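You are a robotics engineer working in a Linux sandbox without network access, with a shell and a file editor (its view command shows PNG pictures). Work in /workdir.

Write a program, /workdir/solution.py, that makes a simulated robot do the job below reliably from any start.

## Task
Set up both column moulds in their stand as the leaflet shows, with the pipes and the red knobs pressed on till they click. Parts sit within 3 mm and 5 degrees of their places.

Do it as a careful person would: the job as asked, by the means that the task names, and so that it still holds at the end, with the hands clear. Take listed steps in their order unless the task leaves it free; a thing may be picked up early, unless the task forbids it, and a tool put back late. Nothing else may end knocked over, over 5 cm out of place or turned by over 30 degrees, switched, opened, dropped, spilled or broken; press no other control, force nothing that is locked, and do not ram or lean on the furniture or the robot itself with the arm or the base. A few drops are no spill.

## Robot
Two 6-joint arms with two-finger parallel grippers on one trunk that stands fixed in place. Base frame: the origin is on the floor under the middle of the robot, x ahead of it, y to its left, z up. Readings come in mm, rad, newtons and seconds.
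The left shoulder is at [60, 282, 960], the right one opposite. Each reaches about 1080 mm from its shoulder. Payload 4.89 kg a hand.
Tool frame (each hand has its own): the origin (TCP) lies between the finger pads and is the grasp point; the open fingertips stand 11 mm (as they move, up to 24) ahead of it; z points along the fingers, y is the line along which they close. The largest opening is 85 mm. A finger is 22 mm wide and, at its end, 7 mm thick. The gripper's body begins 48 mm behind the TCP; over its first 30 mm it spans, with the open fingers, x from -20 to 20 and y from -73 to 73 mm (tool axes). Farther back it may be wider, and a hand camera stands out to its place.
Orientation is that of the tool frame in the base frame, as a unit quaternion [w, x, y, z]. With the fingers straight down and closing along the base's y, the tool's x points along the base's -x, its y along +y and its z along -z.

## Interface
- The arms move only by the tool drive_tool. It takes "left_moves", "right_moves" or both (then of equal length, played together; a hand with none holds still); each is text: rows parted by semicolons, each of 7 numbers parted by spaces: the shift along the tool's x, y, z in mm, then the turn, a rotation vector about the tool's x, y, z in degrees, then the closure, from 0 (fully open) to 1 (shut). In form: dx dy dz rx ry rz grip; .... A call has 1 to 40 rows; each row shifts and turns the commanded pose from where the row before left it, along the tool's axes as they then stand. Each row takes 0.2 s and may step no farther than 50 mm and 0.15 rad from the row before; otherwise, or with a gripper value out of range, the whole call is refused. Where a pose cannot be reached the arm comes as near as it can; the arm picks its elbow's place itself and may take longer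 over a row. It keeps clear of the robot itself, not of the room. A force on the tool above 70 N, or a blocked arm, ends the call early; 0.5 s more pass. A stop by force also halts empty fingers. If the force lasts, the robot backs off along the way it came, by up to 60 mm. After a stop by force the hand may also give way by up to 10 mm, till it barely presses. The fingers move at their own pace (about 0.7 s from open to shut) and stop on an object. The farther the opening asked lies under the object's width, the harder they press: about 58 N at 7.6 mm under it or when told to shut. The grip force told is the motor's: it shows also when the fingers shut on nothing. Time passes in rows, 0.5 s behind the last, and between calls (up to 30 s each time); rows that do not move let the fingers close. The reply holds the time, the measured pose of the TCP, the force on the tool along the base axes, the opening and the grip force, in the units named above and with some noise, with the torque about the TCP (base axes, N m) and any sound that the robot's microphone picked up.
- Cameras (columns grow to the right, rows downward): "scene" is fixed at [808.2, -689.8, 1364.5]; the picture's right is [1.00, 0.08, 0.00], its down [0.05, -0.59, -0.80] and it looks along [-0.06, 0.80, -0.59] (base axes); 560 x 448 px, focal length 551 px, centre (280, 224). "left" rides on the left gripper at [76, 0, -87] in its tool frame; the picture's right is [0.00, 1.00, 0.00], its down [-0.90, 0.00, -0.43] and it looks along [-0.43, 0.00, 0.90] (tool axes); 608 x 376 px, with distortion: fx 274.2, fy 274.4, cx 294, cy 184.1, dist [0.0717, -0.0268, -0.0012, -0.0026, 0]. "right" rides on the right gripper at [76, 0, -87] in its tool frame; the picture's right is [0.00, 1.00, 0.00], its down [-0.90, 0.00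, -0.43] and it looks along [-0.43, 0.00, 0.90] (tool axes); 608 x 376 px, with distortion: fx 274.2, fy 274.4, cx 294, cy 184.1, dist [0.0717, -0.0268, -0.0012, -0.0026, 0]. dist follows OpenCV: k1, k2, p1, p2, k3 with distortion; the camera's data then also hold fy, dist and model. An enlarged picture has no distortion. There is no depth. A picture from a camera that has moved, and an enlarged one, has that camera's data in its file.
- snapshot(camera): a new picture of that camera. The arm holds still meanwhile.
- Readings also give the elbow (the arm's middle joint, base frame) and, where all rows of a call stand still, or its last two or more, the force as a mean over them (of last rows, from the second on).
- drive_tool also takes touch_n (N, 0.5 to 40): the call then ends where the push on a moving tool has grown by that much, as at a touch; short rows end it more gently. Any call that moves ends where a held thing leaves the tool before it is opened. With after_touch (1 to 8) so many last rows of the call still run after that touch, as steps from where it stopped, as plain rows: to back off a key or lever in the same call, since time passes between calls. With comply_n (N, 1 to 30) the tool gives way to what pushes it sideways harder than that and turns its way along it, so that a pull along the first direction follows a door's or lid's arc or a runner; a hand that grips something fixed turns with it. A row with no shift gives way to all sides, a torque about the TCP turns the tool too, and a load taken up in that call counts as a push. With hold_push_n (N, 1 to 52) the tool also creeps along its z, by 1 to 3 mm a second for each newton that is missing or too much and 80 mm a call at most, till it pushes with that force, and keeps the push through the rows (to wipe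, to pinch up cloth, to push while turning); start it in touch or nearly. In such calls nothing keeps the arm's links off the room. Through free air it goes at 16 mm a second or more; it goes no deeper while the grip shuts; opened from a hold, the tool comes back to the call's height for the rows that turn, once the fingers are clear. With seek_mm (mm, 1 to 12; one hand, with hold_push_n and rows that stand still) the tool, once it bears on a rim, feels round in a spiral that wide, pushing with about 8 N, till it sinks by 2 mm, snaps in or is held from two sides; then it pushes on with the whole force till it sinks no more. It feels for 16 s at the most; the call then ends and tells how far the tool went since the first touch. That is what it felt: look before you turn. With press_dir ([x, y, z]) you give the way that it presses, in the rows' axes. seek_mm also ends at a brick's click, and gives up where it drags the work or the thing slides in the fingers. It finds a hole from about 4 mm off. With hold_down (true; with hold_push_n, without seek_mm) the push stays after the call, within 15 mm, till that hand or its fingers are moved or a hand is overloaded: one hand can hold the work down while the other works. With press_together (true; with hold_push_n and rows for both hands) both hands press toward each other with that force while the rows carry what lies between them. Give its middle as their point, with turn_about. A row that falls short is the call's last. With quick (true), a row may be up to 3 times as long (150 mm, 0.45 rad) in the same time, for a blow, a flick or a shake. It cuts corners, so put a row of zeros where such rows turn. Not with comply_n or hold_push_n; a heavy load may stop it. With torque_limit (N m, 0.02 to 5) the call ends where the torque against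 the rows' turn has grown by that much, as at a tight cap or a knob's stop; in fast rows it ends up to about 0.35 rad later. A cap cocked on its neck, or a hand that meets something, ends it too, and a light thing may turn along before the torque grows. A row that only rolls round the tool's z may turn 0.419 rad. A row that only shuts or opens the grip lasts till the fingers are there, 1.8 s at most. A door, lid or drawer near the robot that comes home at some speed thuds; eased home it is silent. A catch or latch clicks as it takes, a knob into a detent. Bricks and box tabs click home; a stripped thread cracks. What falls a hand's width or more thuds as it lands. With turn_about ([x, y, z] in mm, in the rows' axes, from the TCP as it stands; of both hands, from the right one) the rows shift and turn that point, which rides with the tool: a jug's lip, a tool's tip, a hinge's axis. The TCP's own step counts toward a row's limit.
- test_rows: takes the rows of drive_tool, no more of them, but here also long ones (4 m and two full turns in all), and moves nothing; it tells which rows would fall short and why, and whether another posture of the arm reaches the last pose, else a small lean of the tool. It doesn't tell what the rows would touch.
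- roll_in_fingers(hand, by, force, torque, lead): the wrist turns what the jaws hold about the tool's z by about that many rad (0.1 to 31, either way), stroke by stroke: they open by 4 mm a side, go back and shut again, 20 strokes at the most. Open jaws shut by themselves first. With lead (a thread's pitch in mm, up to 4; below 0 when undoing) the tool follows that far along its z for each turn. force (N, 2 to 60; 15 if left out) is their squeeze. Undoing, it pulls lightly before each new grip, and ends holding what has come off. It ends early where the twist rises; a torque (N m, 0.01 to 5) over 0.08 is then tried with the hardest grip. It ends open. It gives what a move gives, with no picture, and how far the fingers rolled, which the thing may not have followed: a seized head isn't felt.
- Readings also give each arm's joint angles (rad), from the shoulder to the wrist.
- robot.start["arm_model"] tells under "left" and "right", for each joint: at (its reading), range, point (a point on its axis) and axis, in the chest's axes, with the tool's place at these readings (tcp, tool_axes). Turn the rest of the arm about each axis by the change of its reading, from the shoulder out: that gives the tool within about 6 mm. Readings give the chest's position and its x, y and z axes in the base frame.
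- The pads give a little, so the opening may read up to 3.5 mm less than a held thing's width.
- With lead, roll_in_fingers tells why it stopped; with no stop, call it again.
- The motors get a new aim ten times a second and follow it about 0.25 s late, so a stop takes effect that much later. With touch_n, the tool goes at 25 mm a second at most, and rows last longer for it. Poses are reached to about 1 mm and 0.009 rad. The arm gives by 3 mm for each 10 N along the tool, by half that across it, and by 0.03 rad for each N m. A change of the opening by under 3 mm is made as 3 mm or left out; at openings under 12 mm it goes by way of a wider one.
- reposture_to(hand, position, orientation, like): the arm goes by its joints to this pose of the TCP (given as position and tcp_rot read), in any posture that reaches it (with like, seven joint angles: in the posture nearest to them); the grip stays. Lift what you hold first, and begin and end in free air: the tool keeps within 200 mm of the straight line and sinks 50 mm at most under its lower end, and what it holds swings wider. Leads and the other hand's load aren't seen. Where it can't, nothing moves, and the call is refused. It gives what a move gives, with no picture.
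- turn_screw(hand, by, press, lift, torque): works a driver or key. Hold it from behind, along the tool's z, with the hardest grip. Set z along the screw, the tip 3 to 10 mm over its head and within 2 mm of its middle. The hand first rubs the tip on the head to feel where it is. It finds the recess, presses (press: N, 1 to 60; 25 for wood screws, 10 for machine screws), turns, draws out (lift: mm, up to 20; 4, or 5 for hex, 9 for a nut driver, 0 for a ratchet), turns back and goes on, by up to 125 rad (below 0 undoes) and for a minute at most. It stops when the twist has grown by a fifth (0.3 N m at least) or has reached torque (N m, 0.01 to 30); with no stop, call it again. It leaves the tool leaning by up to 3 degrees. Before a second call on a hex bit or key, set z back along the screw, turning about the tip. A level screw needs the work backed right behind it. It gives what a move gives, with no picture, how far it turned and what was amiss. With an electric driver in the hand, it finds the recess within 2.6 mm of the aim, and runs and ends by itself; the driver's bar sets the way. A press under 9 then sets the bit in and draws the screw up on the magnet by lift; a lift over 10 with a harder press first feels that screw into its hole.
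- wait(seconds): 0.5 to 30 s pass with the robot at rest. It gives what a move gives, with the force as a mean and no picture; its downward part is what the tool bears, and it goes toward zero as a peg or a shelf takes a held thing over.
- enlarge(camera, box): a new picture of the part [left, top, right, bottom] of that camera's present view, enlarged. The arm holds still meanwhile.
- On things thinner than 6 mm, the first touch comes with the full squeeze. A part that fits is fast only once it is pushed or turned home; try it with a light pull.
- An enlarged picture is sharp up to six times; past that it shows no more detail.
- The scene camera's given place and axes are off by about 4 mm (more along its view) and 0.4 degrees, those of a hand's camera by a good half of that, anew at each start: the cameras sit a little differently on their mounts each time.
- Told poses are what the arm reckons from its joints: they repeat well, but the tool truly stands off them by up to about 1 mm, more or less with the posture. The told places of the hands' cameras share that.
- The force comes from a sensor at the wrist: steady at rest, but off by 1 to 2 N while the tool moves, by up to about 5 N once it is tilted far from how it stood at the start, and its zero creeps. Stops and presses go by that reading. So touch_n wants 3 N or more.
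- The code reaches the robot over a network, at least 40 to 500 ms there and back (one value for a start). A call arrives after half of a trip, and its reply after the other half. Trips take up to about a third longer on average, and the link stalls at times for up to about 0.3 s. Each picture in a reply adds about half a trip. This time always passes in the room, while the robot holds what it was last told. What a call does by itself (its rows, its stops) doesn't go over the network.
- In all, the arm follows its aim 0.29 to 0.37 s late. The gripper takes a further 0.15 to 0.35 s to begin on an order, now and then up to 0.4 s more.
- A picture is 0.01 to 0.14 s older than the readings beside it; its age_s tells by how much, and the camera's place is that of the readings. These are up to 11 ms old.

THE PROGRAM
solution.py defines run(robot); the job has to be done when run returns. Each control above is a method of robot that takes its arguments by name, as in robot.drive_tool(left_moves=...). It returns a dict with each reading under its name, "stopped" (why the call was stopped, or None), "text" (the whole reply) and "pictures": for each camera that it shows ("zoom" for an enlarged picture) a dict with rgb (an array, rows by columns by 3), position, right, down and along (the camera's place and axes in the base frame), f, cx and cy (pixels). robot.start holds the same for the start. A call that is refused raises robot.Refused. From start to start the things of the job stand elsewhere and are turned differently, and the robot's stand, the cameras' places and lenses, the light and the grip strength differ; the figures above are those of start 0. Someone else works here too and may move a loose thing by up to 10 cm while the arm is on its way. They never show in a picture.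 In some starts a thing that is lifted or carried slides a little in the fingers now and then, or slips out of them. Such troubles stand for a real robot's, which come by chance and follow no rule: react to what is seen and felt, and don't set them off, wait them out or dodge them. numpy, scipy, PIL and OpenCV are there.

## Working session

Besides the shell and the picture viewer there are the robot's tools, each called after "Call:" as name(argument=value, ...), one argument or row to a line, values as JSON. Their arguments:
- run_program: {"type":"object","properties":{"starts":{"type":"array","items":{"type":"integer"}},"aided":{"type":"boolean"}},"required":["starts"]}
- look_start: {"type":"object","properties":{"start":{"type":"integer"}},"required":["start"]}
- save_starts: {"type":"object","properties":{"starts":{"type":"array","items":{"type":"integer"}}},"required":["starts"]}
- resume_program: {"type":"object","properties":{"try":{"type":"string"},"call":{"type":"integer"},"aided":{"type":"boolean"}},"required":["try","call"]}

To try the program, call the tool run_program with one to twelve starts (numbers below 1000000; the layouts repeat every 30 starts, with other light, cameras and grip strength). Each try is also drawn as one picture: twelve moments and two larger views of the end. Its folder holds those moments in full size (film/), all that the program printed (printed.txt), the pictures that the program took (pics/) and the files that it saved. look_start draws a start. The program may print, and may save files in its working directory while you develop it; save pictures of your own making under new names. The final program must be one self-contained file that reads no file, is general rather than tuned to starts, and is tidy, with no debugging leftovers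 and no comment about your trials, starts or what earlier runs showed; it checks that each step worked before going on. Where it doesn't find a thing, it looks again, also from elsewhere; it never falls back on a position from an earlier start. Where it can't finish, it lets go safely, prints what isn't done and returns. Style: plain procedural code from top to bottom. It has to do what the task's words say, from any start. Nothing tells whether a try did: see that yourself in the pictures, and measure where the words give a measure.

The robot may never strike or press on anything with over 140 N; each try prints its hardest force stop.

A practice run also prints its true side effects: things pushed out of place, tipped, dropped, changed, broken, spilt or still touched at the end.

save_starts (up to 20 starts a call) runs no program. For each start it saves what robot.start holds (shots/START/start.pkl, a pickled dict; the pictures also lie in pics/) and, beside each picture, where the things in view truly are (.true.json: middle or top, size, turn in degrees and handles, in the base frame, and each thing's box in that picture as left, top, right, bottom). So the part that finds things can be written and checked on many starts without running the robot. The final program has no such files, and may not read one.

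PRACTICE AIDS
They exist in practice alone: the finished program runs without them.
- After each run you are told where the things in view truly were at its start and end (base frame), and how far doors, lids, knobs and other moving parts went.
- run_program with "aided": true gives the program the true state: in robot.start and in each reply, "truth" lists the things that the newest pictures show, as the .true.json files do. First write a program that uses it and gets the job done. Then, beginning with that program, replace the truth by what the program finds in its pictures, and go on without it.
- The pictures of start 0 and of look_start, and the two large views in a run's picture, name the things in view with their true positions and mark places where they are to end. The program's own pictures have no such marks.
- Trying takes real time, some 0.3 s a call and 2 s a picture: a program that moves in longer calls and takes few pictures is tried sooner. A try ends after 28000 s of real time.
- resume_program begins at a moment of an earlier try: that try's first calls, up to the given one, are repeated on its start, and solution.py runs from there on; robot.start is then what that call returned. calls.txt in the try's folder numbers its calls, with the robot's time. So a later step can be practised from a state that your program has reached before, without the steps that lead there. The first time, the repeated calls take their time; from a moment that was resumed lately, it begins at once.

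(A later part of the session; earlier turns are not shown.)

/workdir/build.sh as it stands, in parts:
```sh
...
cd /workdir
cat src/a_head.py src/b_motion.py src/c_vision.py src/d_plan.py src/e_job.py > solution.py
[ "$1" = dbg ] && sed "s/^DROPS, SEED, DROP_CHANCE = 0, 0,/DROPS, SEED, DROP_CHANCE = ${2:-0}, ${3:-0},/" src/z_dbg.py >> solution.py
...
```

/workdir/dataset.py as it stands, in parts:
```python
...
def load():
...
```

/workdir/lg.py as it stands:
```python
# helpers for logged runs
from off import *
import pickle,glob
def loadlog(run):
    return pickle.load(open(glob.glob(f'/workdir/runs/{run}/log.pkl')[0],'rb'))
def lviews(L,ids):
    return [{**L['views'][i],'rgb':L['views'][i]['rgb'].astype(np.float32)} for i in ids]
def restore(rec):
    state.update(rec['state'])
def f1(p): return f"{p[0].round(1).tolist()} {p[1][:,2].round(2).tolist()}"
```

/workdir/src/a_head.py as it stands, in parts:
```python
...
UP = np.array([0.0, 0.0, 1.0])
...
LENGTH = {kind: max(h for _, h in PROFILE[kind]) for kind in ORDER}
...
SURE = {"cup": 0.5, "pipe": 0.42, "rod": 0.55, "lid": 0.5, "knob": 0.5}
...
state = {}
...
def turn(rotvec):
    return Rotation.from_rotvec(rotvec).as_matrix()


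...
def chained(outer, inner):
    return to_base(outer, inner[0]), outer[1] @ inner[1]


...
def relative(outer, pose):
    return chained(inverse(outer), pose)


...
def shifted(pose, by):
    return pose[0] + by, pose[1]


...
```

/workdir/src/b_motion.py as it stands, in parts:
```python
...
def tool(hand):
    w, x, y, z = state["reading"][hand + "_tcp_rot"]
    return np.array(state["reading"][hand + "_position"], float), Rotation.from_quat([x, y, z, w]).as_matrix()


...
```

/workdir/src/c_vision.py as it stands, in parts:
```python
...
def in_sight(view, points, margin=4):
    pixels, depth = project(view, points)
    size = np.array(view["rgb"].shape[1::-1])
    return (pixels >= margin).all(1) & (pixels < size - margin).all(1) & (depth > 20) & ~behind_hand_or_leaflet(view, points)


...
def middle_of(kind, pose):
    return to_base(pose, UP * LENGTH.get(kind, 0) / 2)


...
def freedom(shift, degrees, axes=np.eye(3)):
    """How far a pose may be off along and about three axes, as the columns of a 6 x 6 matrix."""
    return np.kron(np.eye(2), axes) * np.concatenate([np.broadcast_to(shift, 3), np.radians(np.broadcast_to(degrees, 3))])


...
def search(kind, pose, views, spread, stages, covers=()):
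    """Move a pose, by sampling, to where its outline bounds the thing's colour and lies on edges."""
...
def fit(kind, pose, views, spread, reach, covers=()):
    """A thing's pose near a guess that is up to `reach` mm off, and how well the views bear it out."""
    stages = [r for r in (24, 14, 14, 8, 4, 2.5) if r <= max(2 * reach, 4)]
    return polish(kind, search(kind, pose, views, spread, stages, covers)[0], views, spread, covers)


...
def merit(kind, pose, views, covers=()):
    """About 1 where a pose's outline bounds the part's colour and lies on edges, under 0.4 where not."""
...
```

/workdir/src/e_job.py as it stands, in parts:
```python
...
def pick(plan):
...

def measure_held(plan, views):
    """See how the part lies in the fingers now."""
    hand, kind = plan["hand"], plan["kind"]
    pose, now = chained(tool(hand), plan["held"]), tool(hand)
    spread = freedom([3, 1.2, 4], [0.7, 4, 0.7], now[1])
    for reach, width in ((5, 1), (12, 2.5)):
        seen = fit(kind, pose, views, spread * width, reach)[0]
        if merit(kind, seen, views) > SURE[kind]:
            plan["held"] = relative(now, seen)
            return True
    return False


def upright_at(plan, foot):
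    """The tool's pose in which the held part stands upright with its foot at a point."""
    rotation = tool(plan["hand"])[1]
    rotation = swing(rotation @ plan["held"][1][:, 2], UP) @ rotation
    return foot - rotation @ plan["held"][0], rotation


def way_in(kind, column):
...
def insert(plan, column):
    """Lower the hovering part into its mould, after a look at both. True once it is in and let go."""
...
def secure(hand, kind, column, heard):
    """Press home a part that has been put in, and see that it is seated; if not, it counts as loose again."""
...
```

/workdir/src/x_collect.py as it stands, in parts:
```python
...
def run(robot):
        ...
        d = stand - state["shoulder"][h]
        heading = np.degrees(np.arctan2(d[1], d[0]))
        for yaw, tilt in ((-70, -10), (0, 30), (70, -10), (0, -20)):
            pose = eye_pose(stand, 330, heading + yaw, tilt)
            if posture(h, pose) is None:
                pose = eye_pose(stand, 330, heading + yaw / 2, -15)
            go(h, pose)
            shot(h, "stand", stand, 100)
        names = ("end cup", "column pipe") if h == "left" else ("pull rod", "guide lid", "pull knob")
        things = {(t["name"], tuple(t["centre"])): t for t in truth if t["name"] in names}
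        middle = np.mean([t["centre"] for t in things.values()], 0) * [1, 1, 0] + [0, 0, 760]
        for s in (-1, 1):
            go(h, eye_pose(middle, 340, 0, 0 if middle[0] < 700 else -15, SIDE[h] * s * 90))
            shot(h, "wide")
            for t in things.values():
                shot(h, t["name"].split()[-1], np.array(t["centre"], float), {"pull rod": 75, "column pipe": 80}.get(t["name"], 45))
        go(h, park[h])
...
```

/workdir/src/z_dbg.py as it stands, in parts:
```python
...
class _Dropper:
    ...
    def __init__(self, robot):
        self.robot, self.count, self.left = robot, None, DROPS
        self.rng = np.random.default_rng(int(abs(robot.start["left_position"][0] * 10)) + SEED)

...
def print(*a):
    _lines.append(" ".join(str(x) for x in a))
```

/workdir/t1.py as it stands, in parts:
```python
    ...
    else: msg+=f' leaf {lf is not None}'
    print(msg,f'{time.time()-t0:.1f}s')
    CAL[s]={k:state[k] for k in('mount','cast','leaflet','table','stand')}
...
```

```bash
cd /workdir && python3 - <<'E'
from lg import *
L=loadlog('019_start3')
for i in (67,68,70,71,73,99,102):
    v=L['views'][i]; print(i, v['tool'][0].round(1), [(t['name'],t['centre'],t['tilt']) for t in (v['truth'] or []) if 'n pipe' in t['name'] or 'cup' in t['name']] if v['truth'] else None)
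L=loadlog('019_start2')
for i in (33,34,35,36,39,40,41,55,56,102,105,108,111):
    v=L['views'][i]; print(i, v['tool'][0].round(1), [(t['centre'],t['tilt']) for t in (v['truth'] or []) if 'n pipe' in t['name']] if v['truth'] else None)
E
python3 tr.py 019_start19 4 | cut -c1-170; ls runs/019_start2
```

```text
67 [680.5 331.9 871.8] [('end cup', [561.0, 38.0, 760.0], 0), ('end cup', [457.0, 25.0, 760.0], 0), ('column pipe', [681.0, 331.0, 795.0], 0), ('column pipe', [470.0, 332.0, 774.0], 90)]
68 [560.4  37.2 898.5] [('end cup', [561.0, 38.0, 760.0], 0), ('end cup', [457.0, 25.0, 760.0], 0), ('column pipe', [561.0, 37.0, 837.0], 0), ('column pipe', [470.0, 332.0, 774.0], 90)]
70 [560.4  37.2 898.5] [('end cup', [561.0, 38.0, 760.0], 0), ('end cup', [457.0, 25.0, 760.0], 0), ('column pipe', [561.0, 37.0, 837.0], 0), ('column pipe', [470.0, 332.0, 774.0], 90)]
71 [559.8  37.3 898.5] [('end cup', [560.0, 39.0, 791.0], 2), ('end cup', [457.0, 25.0, 760.0], 0), ('column pipe', [560.0, 38.0, 837.0], 2), ('column pipe', [470.0, 332.0, 774.0], 90)]
73 [559.8  37.3 898.5] [('end cup', [560.0, 39.0, 791.0], 2), ('end cup', [457.0, 25.0, 760.0], 0), ('column pipe', [560.0, 38.0, 837.0], 2), ('column pipe', [470.0, 332.0, 774.0], 90)]
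99 [557.2  41.3 896.3] [('end cup', [341.0, 193.0, 752.0], 0), ('end cup', [457.0, 25.0, 760.0], 0), ('column pipe', [341.0, 193.0, 799.0], 0), ('column pipe', [560.0, 36.0, 867.0], 1)]
102 [558.4  41.6 895.6] [('end cup', [341.0, 193.0, 752.0], 0), ('end cup', [457.0, 25.0, 760.0], 0), ('column pipe', [341.0, 193.0, 799.0], 0), ('column pipe', [561.0, 36.0, 837.0], 1)]
33 [ 739.1  358.9 1009.8] [([698.0, 431.0, 774.0], 90), ([644.0, 378.0, 774.0], 90)]
34 [700.9 492.4 810. ] [([698.0, 431.0, 774.0], 90), ([644.0, 378.0, 774.0], 90)]
35 [ 593.3  334.1 1009.6] [([1174.0, 511.0, 765.0], 90), ([622.0, 371.0, 774.0], 90)]
36 [ 593.3  334.1 1009.6] [([1174.0, 511.0, 765.0], 90), ([622.0, 371.0, 774.0], 90)]
39 [549.2 410.4 828.8] [([1174.0, 511.0, 765.0], 90), ([622.0, 371.0, 774.0], 90)]
40 [703.  133.1 939.2] [([1174.0, 511.0, 765.0], 90), ([622.0, 371.0, 774.0], 90)]
41 [703.  133.1 939.2] [([1174.0, 511.0, 765.0], 90), ([622.0, 371.0, 774.0], 90)]
55 [ 538.3  409.6 1006.5] [([1174.0, 511.0, 765.0], 90), ([622.0, 371.0, 774.0], 90)]
56 [571.  326.8 829.3] [([1174.0, 511.0, 765.0], 90), ([622.0, 371.0, 774.0], 90)]
102 [638.8 311.9 810. ] [([1174.0, 511.0, 765.0], 90), ([622.0, 371.0, 774.0], 90)]
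105 [672.9  48.7 895.9] [([1174.0, 511.0, 765.0], 90), ([677.0, 47.0, 865.0], 180)]
108 [672.4  48.5 895.7] [([1174.0, 511.0, 765.0], 90), ([677.0, 46.0, 837.0], 179)]
111 [671.6  48.8 896.1] [([1174.0, 511.0, 765.0], 90), ([676.0, 46.0, 838.0], 179)]
===== 019_start19
142 survey(pipe,[470.9,347.9,773.6]) -> [<[425.1,321.1,774.4] z[0.84,0.54,0]>]
142 teeters(<[425.1,321.1,774.4] z[0.84,0.54,0]>) -> True
142 choose(pipe,30.00,0.00) -> plan(left pipe c8.8 w68.0 g<[496.6,367.0,779.1] z[-0.6,-0.38,-0.71]> held<[56.6,0,63.6] z[-0.71,0,-0.71]> put<[621.2,-324.9,826.9] z[0.68,0
 #0 pick pipe [v30] at [426.0,321.6,773.9] d[0.9,0.6,-0.5] a0.1 sup 0.64 merit 0.72
 drive left {t6} at [497.3,367.9,780.0] off [-0.3,0.4,0.9] F[-1.6, 0.3, 0.9] op 68.4 None
158 pick() -> True
 INJECT 7
 drive left {} at [519.9,245.6,949.4] off [-101.3,570.5,92.5] F[-1.4, 0.8, 0.4] op 41.1 r0 held
165 carry() -> False
168 lose() -> <[496.2,231.2,739.9] z[0,0,1.0]>
168 give_up() -> <[496.2,231.2,739.9] z[0,0,1.0]>
176 survey(cup,[319.0,173.4,758.0]) -> [<[320.0,176.5,749.5] z[0,0,1.0]>,<[342.8,316.2,749.2] z[0,0,1.0]>]
176 choose(cup,110.00,0.00) -> plan(left cup c1.9 w76.0 g<[320.0,176.5,783.6] z[0,0,-1.0]> held<[0,0,34.1] z[0,0,-1.0]> put<[476.8,27.7,782.0] z[0,0,-1.0]>)
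 #1 pick cup [v35] at [319.5,176.0,749.5] d[-0.5,-0.5,0] a0.1 sup 0.70 merit 0.91
 drive left {t6} at [319.4,176.2,783.6] off [-0.1,0.2,0] F[0.3, 0.2, 0.1] op 75.9 None
194 pick() -> True
 INJECT 17
 #2 measure_held cup [v38] at [476.9,27.9,857.2] d[0.5,0.5,0] a0.3 sup 0.63 merit 0.73
 drive left {} at [476.2,27.5,891.5] off [-0.1,0.2,82.3] F[0.2, 0.6, 0.4] op 49.5 r0 held
207 insert() -> False
210 lose() -> <[477.3,28.0,739.9] z[0,0,1.0]>
 #5 is_seated cup [v40,v42] at [476.6,27.4,748.4] d[-0.1,-0.3,0.6] a0.2 sup 0.64 merit 0.80
217 is_seated(left,cup,1) -> True
 #7 is_seated cup [v44,v46] at [476.6,27.5,748.3] d[-0.2,-0.1,0.8] a0 sup 0.64 merit 0.82
224 is_seated(left,cup,1) -> True
224 secure(cup,1) -> None
--
509 search_table(pipe) -> False
--
calls.txt
film
film.png
log.pkl
pics
printed.txt
solution.py
trace.txt
```

```bash
cd /workdir && python3 - <<'E'
import glob,re
for f in sorted(glob.glob('runs/*/trace.txt')):
    L=open(f).read().split('\n'); kind=None; inj=False; t0=None; out=[]
    for i,l in enumerate(L):
        m=re.search(r'choose\((\w+),(\d+).*-> plan',l)
        if m: kind=m.group(1); hov=m.group(2); g=re.search(r'g<(\[.*?\])',l).group(1)
        if 'pick() -> True' in l: inj=False; t0=l.split()[0]; n=0
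        if 'INJECT' in l: inj=True
        if 'held thing left' in l and t0:
            op=float(re.search(r'op ([\d.]+)',l).group(1)); W=dict(cup=58,pipe=50,rod=6,lid=56,knob=24)[kind]
            if op<W-4.5 or (kind=='rod' and op<3) or inj:
                nxt=[x for x in L[i:i+6] if re.match(r'\d+ ',x)]
                out.append(f"{'inj ' if inj else 'REAL'} {kind} t{t0}->{nxt[0].split()[0] if nxt else '?'} from {g} at {re.search(r'at (.*?) off',l).group(1)} op{op}")
            t0=None
        if 'secure(' in l or 'insert() -> True' in l or 'put_down' in l: t0=None
    print(f.split('/')[1], len(L)); 
    for o in out:
        if o.startswith('REAL') or 'pipe' in o: print('   ',o)
E
```

```text
015_start5 174
    REAL rod t344->346 from [473.7,-182.6,899.7] at [444.8,-112.6,1034.1] op0.0
016_start12 185
016_start5 221
    REAL cup t104->113 from [308.9,231.9,783.2] at [504.9,-28.0,809.3] op48.9
    REAL rod t345->347 from [459.9,-325.9,899.5] at [459.6,-326.4,1063.6] op0.0
016_start7 183
016_start8 202
    REAL rod t365->367 from [501.4,-190.7,900.3] at [450.7,-105.8,1042.2] op0.0
018_start0 211
018_start1 203
018_start11 207
018_start13 194
018_start17 212
018_start19 243
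018_start2 78
    REAL cup t117->129 from [549.6,410.1,783.5] at [676.4,45.6,833.8] op48.9
    REAL pipe t204->207 from [653.4,349.0,777.2] at [660.9,220.2,844.9] op41.1
018_start6 271
    REAL cup t109->172 from [345.9,347.8,778.9] at [540.9,117.7,805.7] op49.6
    REAL lid t522->524 from [496.0,-96.7,775.6] at [530.7,81.4,981.5] op47.4
019_start10 286
019_start17 292
    inj  pipe t461->468 from [455.3,313.1,777.8] at [411.1,144.9,881.0] op41.1
019_start19 80
    inj  pipe t158->165 from [496.6,367.0,779.1] at [519.9,245.6,949.4] op41.1
019_start2 205
    REAL pipe t154->155 from [699.4,461.0,778.4] at [698.6,460.6,907.4] op40.8
    inj  pipe t406->425 from [630.1,342.1,778.2] at [673.4,48.1,871.6] op49.9
019_start3 200
    inj  pipe t399->419 from [499.9,329.1,779.7] at [558.5,47.2,871.2] op49.2
019_start6 305
    inj  pipe t236->240 from [413.1,534.8,779.8] at [419.7,508.2,814.9] op41.3
    inj  pipe t273->281 from [407.0,545.7,779.7] at [534.8,120.8,908.9] op41.3
    inj  pipe t341->347 from [527.3,133.8,846.6] at [532.9,127.5,936.9] op41.3
    inj  pipe t419->428 from [454.4,129.4,804.2] at [536.1,122.9,934.4] op41.3
    inj  pipe t490->498 from [591.0,345.2,769.9] at [548.9,175.0,989.9] op41.3
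```

View /workdir/runs/019_start2/film.png

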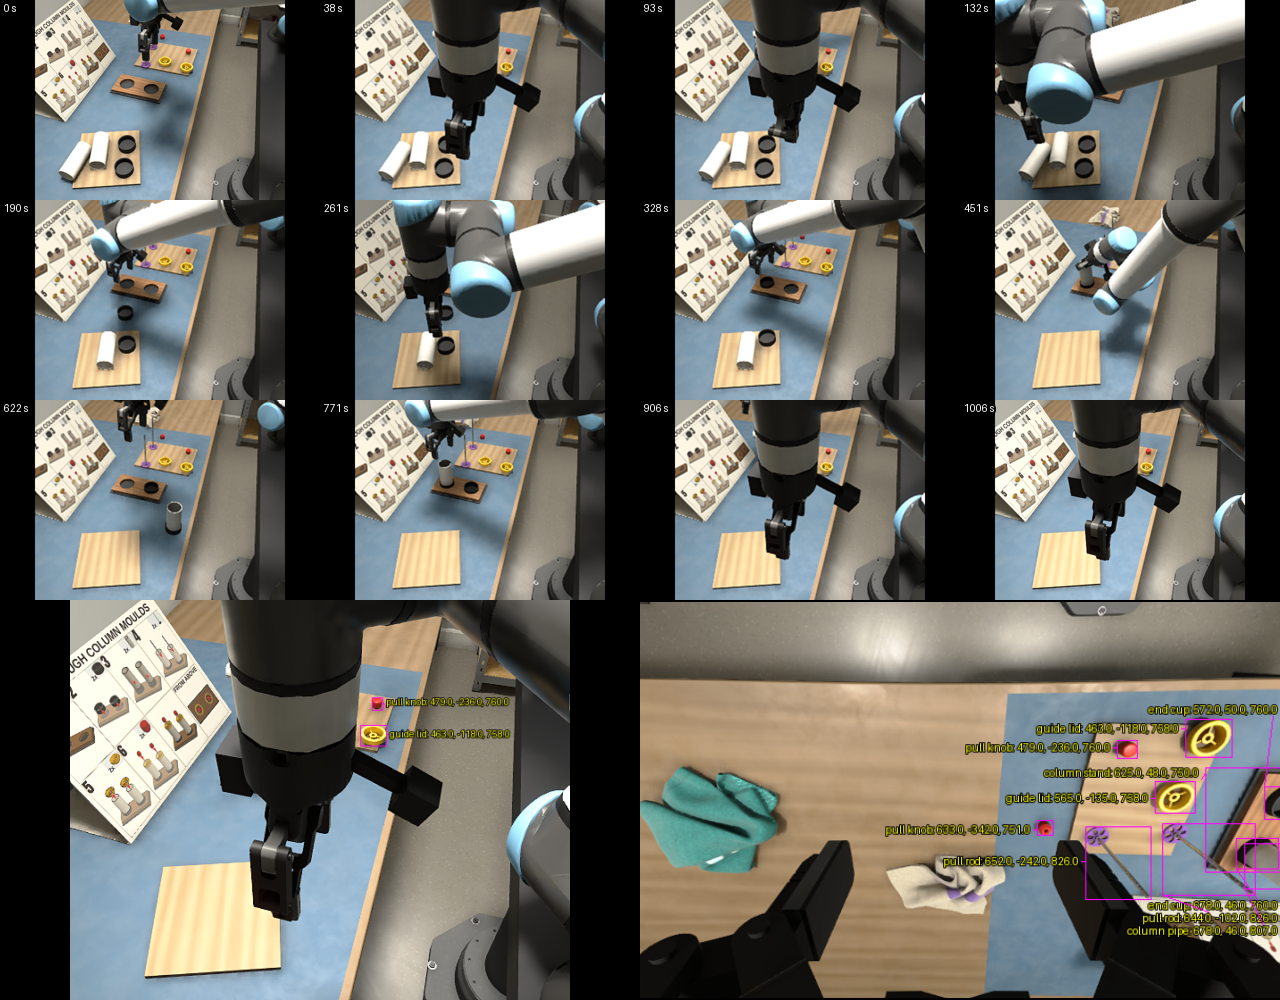

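```bash
cd /workdir
cat > t11.py <<'E'
# re-run measure_held variants on logged records, compare with truth
from lg import *
import sys,time
NAME=dict(cup='end cup',pipe='column pipe',rod='pull rod',lid='guide lid',knob='pull knob')
for run in sys.argv[1].split(','):
    L=loadlog(run); last=None
    for k,r in enumerate(L['fits']):
        if r['who']!='measure_held' or r['views']==last: continue
        last=r['views']; restore(r); vs=lviews(L,r['views']); kind=r['kind']; v=vs[0]
        state['reading']={v['hand']+'_position':v['tool'][0],v['hand']+'_tcp_rot':Rotation.from_matrix(v['tool'][1]).as_quat()[[3,0,1,2]]}
        mid=middle_of(kind,r['pose'])
        tr=min((np.array(t['centre']) for t in (v.get('truth') or []) if t['name']==NAME[kind]),key=lambda c:np.linalg.norm(c-mid),default=None)
        out=[]
        for off in (0,18,30) if kind in('pipe','rod') else (0,8):
            plan=dict(hand=v['hand'],kind=kind,held=relative(v['tool'],shifted(r['out'][0],off*UP)))
            t0=time.time(); ok=measure_held(plan,vs); p=chained(v['tool'],plan['held'])
            e=middle_of(kind,p)-(tr if tr is not None else middle_of(kind,r['out'][0]))
            out.append(f"{'ok' if ok else 'NO'} {e.round(0).astype(int).tolist()} m{merit(kind,p,vs):.2f}".replace(', ',','))
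        print(run[4:],k,kind,' | '.join(out),f'{time.time()-t0:.1f}s')
E
python3 - <<'E'
import re
p='src/e_job.py'; s=open(p).read()
a=s.index('def measure_held'); b=s.index('def upright_at')
s=s[:a]+'''def measure_held(plan, views):
    """See how the part lies in the fingers now; it may have slid down or swung between the pads."""
    hand, kind = plan["hand"], plan["kind"]
    now = tool(hand)
    spread = freedom([3, 1.2, 4], [0.7, 4, 0.7], now[1])
    for swings in ((0,), (12, -12, 25, -25)):
        fits = []
        for degrees in swings:
            pose = chained((now[0], now[1] @ turn([0, np.radians(degrees), 0])), plan["held"])
            for slide in range(0, min(int(LENGTH[kind] / 2), 45), 8):
                seen = fit(kind, shifted(pose, -slide * UP), views, spread * (2 if degrees else 1), 5)[0]
                fits.append((merit(kind, seen, views) - 0.03 * (slide > 0), seen))
        value, seen = max(fits, key=lambda found: found[0])
        if value > SURE[kind]:
            plan["held"] = relative(now, seen)
            return True
    return False


'''+s[b:]
open(p,'w').write(s)
E
python3 t11.py 019_start3,019_start17,019_start6,019_start10 2>&1 | cut -c1-150
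```

```text
start3 2 cup ok [0,1,1] m0.78 | ok [0,1,1] m0.78 0.1s
start3 9 cup ok [-1,0,0] m0.79 | ok [-1,0,0] m0.79 0.1s
start3 14 pipe ok [0,0,2] m0.69 | ok [0,0,3] m0.63 | ok [0,0,15] m0.60 0.1s
start3 17 pipe ok [1,-1,28] m0.67 | ok [0,-1,26] m0.68 | ok [1,-1,27] m0.68 0.1s
start3 20 pipe ok [1,0,27] m0.73 | ok [1,0,19] m0.73 | ok [1,0,27] m0.72 0.1s
start3 23 pipe ok [0,-1,27] m0.68 | ok [0,-1,26] m0.70 | ok [0,0,26] m0.70 0.2s
start3 26 pipe ok [1,-1,24] m0.74 | ok [1,-1,27] m0.72 | ok [1,-1,21] m0.72 0.2s
start3 29 pipe ok [2,-1,25] m0.71 | ok [2,-1,27] m0.69 | ok [1,0,18] m0.72 0.1s
start3 33 pipe ok [0,1,0] m0.56 | ok [0,1,0] m0.56 | ok [0,1,0] m0.56 0.1s
start3 36 pipe ok [0,1,1] m0.60 | ok [0,1,1] m0.60 | ok [0,1,15] m0.54 0.1s
start3 39 pipe ok [0,0,0] m0.58 | ok [0,0,0] m0.58 | ok [0,0,13] m0.55 0.1s
start3 42 pipe ok [0,1,0] m0.63 | ok [0,1,0] m0.63 | ok [0,1,8] m0.60 0.1s
start3 45 pipe ok [0,0,0] m0.65 | ok [0,0,0] m0.65 | ok [0,0,5] m0.58 0.1s
start3 48 pipe ok [0,1,0] m0.65 | ok [0,1,0] m0.65 | ok [0,0,1] m0.59 0.1s
start17 20 cup ok [0,0,0] m0.89 | ok [0,0,0] m0.89 0.1s
start17 25 pipe ok [0,1,0] m0.66 | ok [0,1,0] m0.66 | ok [0,1,0] m0.66 0.1s
start17 38 pipe ok [-2,3,1] m0.64 | ok [-2,3,1] m0.64 | ok [-2,3,1] m0.64 0.1s
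start17 44 rod ok [0,0,2] m1.06 | ok [0,0,2] m1.06 | ok [0,0,1] m1.06 0.2s
start17 50 rod ok [0,1,3] m1.06 | ok [0,2,4] m1.05 | ok [1,2,4] m1.06 0.2s
start17 58 lid ok [-1,0,0] m1.13 | ok [-1,0,0] m1.13 0.1s
start17 66 lid ok [-1,0,-1] m1.13 | ok [-1,0,-1] m1.13 0.1s
start17 74 knob ok [-1,1,0] m0.76 | ok [-1,0,1] m0.77 0.0s
start17 82 knob ok [-1,0,0] m0.88 | ok [0,0,0] m0.89 0.0s
start6 1 cup ok [1,0,1] m0.88 | ok [1,0,1] m0.88 0.0s
start6 6 cup ok [1,1,1] m0.86 | ok [1,1,1] m0.86 0.1s
start6 41 pipe ok [0,0,2] m0.89 | ok [0,0,2] m0.89 | ok [0,0,2] m0.89 0.2s
start6 47 pipe ok [0,1,1] m0.64 | ok [0,1,1] m0.64 | ok [0,1,1] m0.64 0.1s
start6 53 rod ok [0,0,3] m0.94 | ok [0,1,3] m0.95 | ok [-1,0,3] m0.95 0.2s
start6 59 rod ok [-1,1,4] m1.11 | ok [-1,1,3] m1.11 | ok [-1,1,4] m1.12 0.2s
start6 65 lid ok [-1,0,0] m1.08 | ok [-1,0,0] m1.08 0.1s
start6 73 lid ok [0,1,1] m1.08 | ok [0,1,1] m1.08 0.1s
start6 81 knob ok [1,2,0] m0.76 | ok [1,2,0] m0.76 0.1s
start6 88 knob ok [1,1,-2] m0.76 | ok [1,1,-1] m0.77 0.0s
start10 2 cup ok [0,0,0] m0.85 | ok [0,0,0] m0.85 0.1s
start10 7 cup ok [0,0,1] m0.76 | ok [0,0,1] m0.76 0.1s
start10 12 pipe ok [0,1,1] m0.69 | ok [-1,1,1] m0.69 | ok [-1,1,1] m0.69 0.1s
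start10 18 pipe ok [-1,1,1] m0.59 | ok [-1,1,1] m0.59 | ok [-1,1,1] m0.60 0.1s
start10 24 rod ok [0,0,3] m1.14 | ok [0,-1,3] m1.14 | ok [0,0,3] m1.15 0.2s
start10 30 rod ok [-1,-1,3] m1.15 | ok [0,0,3] m1.15 | ok [-1,-1,3] m1.15 0.2s
start10 37 lid ok [-1,-1,0] m1.11 | ok [-1,-1,0] m1.11 0.1s
start10 62 lid ok [0,1,0] m1.09 | ok [0,1,0] m1.09 0.1s
start10 73 knob ok [0,0,0] m0.70 | ok [0,0,1] m0.70 0.0s
start10 80 knob ok [0,0,1] m0.66 | ok [-1,0,1] m0.65 0.0s
```

```bash
cd /workdir && python3 - <<'E'
import glob,re,collections
D=collections.defaultdict(list)
for f in sorted(glob.glob('runs/01[689]*/trace.txt')):
    if re.search('019_start[23]/',f): continue
    cur=None
    for l in open(f):
        m=re.search(r'#\d+ (\w+) (\w+) .* sup ([\d.]+) merit (-?[\d.]+)',l)
        if not m: continue
        if m.group(1)=='measure_held': cur=m.group(2)
        if m.group(1)=='is_seated': cur='seated'
        if m.group(1) in('track_part','is_seated','pick'): D[m.group(1),cur if m.group(1)=='track_part' else '',m.group(2)].append(float(m.group(3 if m.group(1)!='pick' else 4)))
import numpy as np
for k,v in D.items(): print(k,len(v),np.sort(v)[:7].tolist(),np.median(v))
E
```

```text
('pick', '', 'cup') 37 [-0.07, 0.8, 0.86, 0.89, 0.9, 0.9, 0.9] 0.99
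('is_seated', '', 'cup') 42 [0.27, 0.28, 0.33, 0.34, 0.35, 0.36, 0.6] 0.735
('pick', '', 'pipe') 39 [0.48, 0.53, 0.54, 0.61, 0.61, 0.65, 0.66] 0.78
('track_part', 'pipe', 'cup') 30 [0.59, 0.6, 0.63, 0.63, 0.64, 0.65, 0.69] 0.73
('is_seated', '', 'pipe') 45 [0.1, 0.1, 0.12, 0.12, 0.13, 0.13, 0.14] 0.64
('pick', '', 'rod') 32 [0.78, 0.79, 0.8, 0.8, 0.81, 0.81, 0.82] 0.945
('track_part', 'rod', 'pipe') 28 [0.66, 0.71, 0.74, 0.77, 0.77, 0.78, 0.78] 0.8
('is_seated', '', 'rod') 36 [0.76, 0.76, 0.77, 0.78, 0.79, 0.79, 0.8] 0.85
('pick', '', 'lid') 32 [1.01, 1.1, 1.11, 1.11, 1.12, 1.13, 1.13] 1.1549999999999998
('track_part', 'lid', 'pipe') 32 [0.59, 0.59, 0.6, 0.61, 0.62, 0.62, 0.65] 0.73
('track_part', 'lid', 'rod') 32 [0.0, 0.73, 0.82, 0.83, 0.84, 0.84, 0.85] 0.88
('is_seated', '', 'lid') 44 [0.27, 0.28, 0.28, 0.29, 0.29, 0.3, 0.3] 0.865
('track_part', 'seated', 'rod') 29 [0.76, 0.77, 0.79, 0.8, 0.81, 0.82, 0.83] 0.87
('pick', '', 'knob') 32 [0.02, 0.64, 0.79, 0.84, 0.86, 0.88, 0.88] 0.92
('track_part', 'knob', 'rod') 26 [0.86, 0.86, 0.86, 0.88, 0.88, 0.89, 0.89] 0.935
('is_seated', '', 'knob') 31 [0.22, 0.22, 0.23, 0.24, 0.28, 0.29, 0.79] 0.85
('track_part', 'knob', 'lid') 6 [0.93, 0.93, 0.93, 0.93, 0.94, 0.95] 0.93
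```

```bash
cd /workdir && python3 tr.py 018_start2 3 | grep -E "survey|choose|pick\(|lose|heard|held" | cut -c1-210; grep -n "teeters" runs/019_*/trace.txt | cut -c1-120
```

```text
104 survey(cup,[548.5,412.1,765.5]) -> [<[549.7,410.1,749.4] z[0,0,1.0]>,<[571.8,326.7,749.0] z[0,0,1.0]>]
104 choose(cup,110.00,0.00) -> plan(left cup c2.8 w76.0 g<[549.6,410.1,783.5] z[0,0,-1.0]> held<[0,0,34.1] z[0,0,-1.0]> put<[675.9,46.1,781.2] z[0,0,-1.0]>)
117 pick() -> True
 #1 measure_held cup [v33] at [675.6,45.5,855.2] d[0.4,-0.4,-0.8] a0.2 sup 0.67 merit 0.81
 124.3 heard: thud
 drive left {} at [676.4,45.6,833.8] off [0.1,-0.7,24.2] F[-0.3, -0.2, 0.6] op 48.9 r7 held
132 lose() -> <[675.8,46.4,743.6] z[0,0,1.0]>
190 survey(pipe,[645.2,377.8,772.5]) -> [<[660.6,325.1,772.1] z[-0.29,0.96,0]>]
190 choose(pipe,60.00,0.00) -> plan(left pipe c10.2 w68.0 g<[653.4,349.0,777.2] z[-0.2,0.68,-0.7]> held<[56.6,0,63.6] z[-0.71,0,-0.71]> put<[672.0,48.6,835.8] z[0.61,-0.35,-0.71]>)
204 pick() -> True
 drive left {} at [660.9,220.2,844.9] off [-11.1,171.6,-50.9] F[-0.3, 0.5, 0.2] op 41.1 r9 held
210 lose() -> <[652.3,238.6,743.6] z[0,0,1.0]>
292 survey(pipe,[699.4,440.1,766.8]) -> []
runs/019_start10/trace.txt:9:139 teeters(<[486.2,295.2,777.7] z[0.8,0.59,-0.11]>) -> False [0s]
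runs/019_start10/trace.txt:11:148 teeters(<[483.3,435.8,774.0] z[-0.8,0.61,-0.01]>) -> False [0s]
runs/019_start17/trace.txt:9:135 teeters(<[477.3,229.5,772.8] z[-0.84,0.55,0.0]>) -> False [0s]
runs/019_start17/trace.txt:11:143 teeters(<[473.1,295.5,772.5] z[-0.71,0.7,0.0]>) -> False [0s]
runs/019_start19/trace.txt:9:142 teeters(<[425.1,321.1,774.4] z[0.84,0.54,-0.0]>) -> True [0s]
runs/019_start2/trace.txt:10:132 teeters(<[659.3,324.7,773.1] z[-0.29,0.96,0.0]>) -> False [0s]
runs/019_start2/trace.txt:12:138 teeters(<[693.8,376.3,772.8] z[0.07,1.0,0.01]>) -> True [0s]
runs/019_start3/trace.txt:9:130 teeters(<[500.8,382.0,774.7] z[0.16,0.99,0.0]>) -> True [0s]
runs/019_start3/trace.txt:18:167 teeters(<[524.1,326.1,775.0] z[-0.99,0.12,0.0]>) -> False [0s]
runs/019_start6/trace.txt:9:126 teeters(<[455.4,461.2,774.1] z[-0.5,0.86,0.01]>) -> False [0s]
```

```bash
cd /workdir && python3 - <<'E'
import json,glob,numpy as np
for s in range(20):
    T={}
    for f in glob.glob(f'shots/{s}/pics/*.true.json'):
        d=json.load(open(f)); d=d if isinstance(d,list) else d.get('things',d)
        for t in d: T[(t['name'],tuple(t['centre']))]=t
    B=[t for t in T.values() if t['name']=='pipe board']
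    if not B: print(s,'no board'); continue
    b=B[0]; a=np.radians(b['yaw']); R=np.array([[np.cos(a),np.sin(a)],[-np.sin(a),np.cos(a)]]); out=[]
    for t in T.values():
        if t['name']=='column pipe':
            l=R@(np.array(t['centre'][:2])-b['centre'][:2]); out.append(f"margin {(np.array(b['size'][:2])/2-abs(l)).round(0).tolist()} z{t['centre'][2]:.0f} tilt{t['tilt']} relyaw {(t['yaw']+90-b['yaw'])%180:.0f}")
    print(s,b['size'][:2],' ; '.join(out))
E
```

```text
0 [200.0, 200.0] margin [34.0, 5.0] z774 tilt91 relyaw 126 ; margin [58.0, 86.0] z774 tilt90 relyaw 144
1 [200.0, 200.0] margin [29.0, 32.0] z774 tilt90 relyaw 178 ; margin [-3.0, -161.0] z765 tilt90 relyaw 0
2 [200.0, 200.0] margin [79.0, 6.0] z774 tilt90 relyaw 156 ; margin [90.0, 75.0] z774 tilt90 relyaw 177
3 [200.0, 200.0] margin [27.0, 20.0] z774 tilt90 relyaw 165 ; margin [75.0, 74.0] z774 tilt90 relyaw 75
4 [200.0, 200.0] margin [9.0, 62.0] z774 tilt90 relyaw 74 ; margin [87.0, 60.0] z774 tilt90 relyaw 65
5 [200.0, 200.0] margin [70.0, 70.0] z774 tilt90 relyaw 128 ; margin [42.0, 62.0] z774 tilt90 relyaw 136
6 [200.0, 200.0] margin [47.0, 8.0] z774 tilt90 relyaw 1 ; margin [49.0, 74.0] z774 tilt90 relyaw 20
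7 [200.0, 200.0] margin [24.0, 5.0] z774 tilt90 relyaw 126 ; margin [18.0, 95.0] z774 tilt90 relyaw 10
8 [200.0, 200.0] margin [49.0, 53.0] z774 tilt90 relyaw 32 ; margin [58.0, 23.0] z774 tilt90 relyaw 116
9 [200.0, 200.0] margin [66.0, 23.0] z774 tilt90 relyaw 166 ; margin [38.0, 8.0] z774 tilt90 relyaw 58
10 [200.0, 200.0] margin [27.0, 34.0] z774 tilt90 relyaw 40 ; margin [15.0, -23.0] z771 tilt97 relyaw 109
11 [200.0, 200.0] margin [31.0, -52.0] z765 tilt90 relyaw 25 ; margin [74.0, 80.0] z774 tilt90 relyaw 80
12 [200.0, 200.0] margin [46.0, 57.0] z774 tilt90 relyaw 102 ; margin [16.0, 15.0] z774 tilt90 relyaw 79
13 [200.0, 200.0] margin [13.0, 19.0] z774 tilt90 relyaw 89 ; margin [99.0, 54.0] z774 tilt90 relyaw 175
14 [200.0, 200.0] margin [9.0, 64.0] z774 tilt90 relyaw 168 ; margin [53.0, 41.0] z774 tilt90 relyaw 60
15 [200.0, 200.0] margin [21.0, 21.0] z774 tilt90 relyaw 178 ; margin [22.0, 11.0] z774 tilt90 relyaw 106
16 [200.0, 200.0] margin [48.0, 11.0] z774 tilt90 relyaw 66 ; margin [58.0, 38.0] z774 tilt90 relyaw 175
17 [200.0, 200.0] margin [90.0, 34.0] z774 tilt90 relyaw 61 ; margin [38.0, 19.0] z774 tilt90 relyaw 73
18 [200.0, 200.0] margin [-4.0, 35.0] z773 tilt99 relyaw 50 ; margin [96.0, 43.0] z774 tilt90 relyaw 84
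19 [200.0, 200.0] margin [29.0, 20.0] z774 tilt90 relyaw 118 ; margin [48.0, 48.0] z804 tilt0 relyaw 90
```

```bash
cd /workdir && ls runs/018_start2/film | head -20; python3 - <<'E'
from lg import *
L=loadlog('018_start2')
print(len(L['views']))
for i,v in enumerate(L['views'][:60]):
    p=np.array([[698,431,774.]])
    state.update(L['state'])
    if in_sight(v,p,20)[0]: print(i,v['tool'][0].round(0),round(v['f']),end=' | ')
E
```

```text
00_0s.png
01_20s.png
02_58s.png
03_79s.png
04_106s.png
05_129s.png
06_159s.png
07_190s.png
08_245s.png
09_292s.png
10_362s.png
11_409s.png
111
2 [ 666.  335. 1180.] 498 | 3 [ 666.  335. 1180.] 497 | 4 [ 663.  147. 1179.] 498 | 12 [ 664.   -0. 1180.] 500 | 54 [ 680.  296. 1016.] 473 | 55 [ 680.  296. 1016.] 748 | 56 [ 608.  461. 1016.] 476 | 57 [ 608.  461. 1016.] 746 | 58 [663. 318. 808.] 390 | 59 [ 669.  150. 1043.] 473 | 
```

```bash
cd /workdir && python3 - <<'E'
from PIL import Image
import glob
fs=sorted(glob.glob('runs/018_start2/film/*.png'))[2:8]
ims=[Image.open(f) for f in fs]; w,h=ims[0].size; print(w,h)
M=Image.new('RGB',(6*210,230))
for k,im in enumerate(ims): M.paste(im.crop((0,int(h*.55),int(w*.5),h)).resize((210,230)),(k*210,0))
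M.save('tmp/a.png')
E
```

```text
640 400
```

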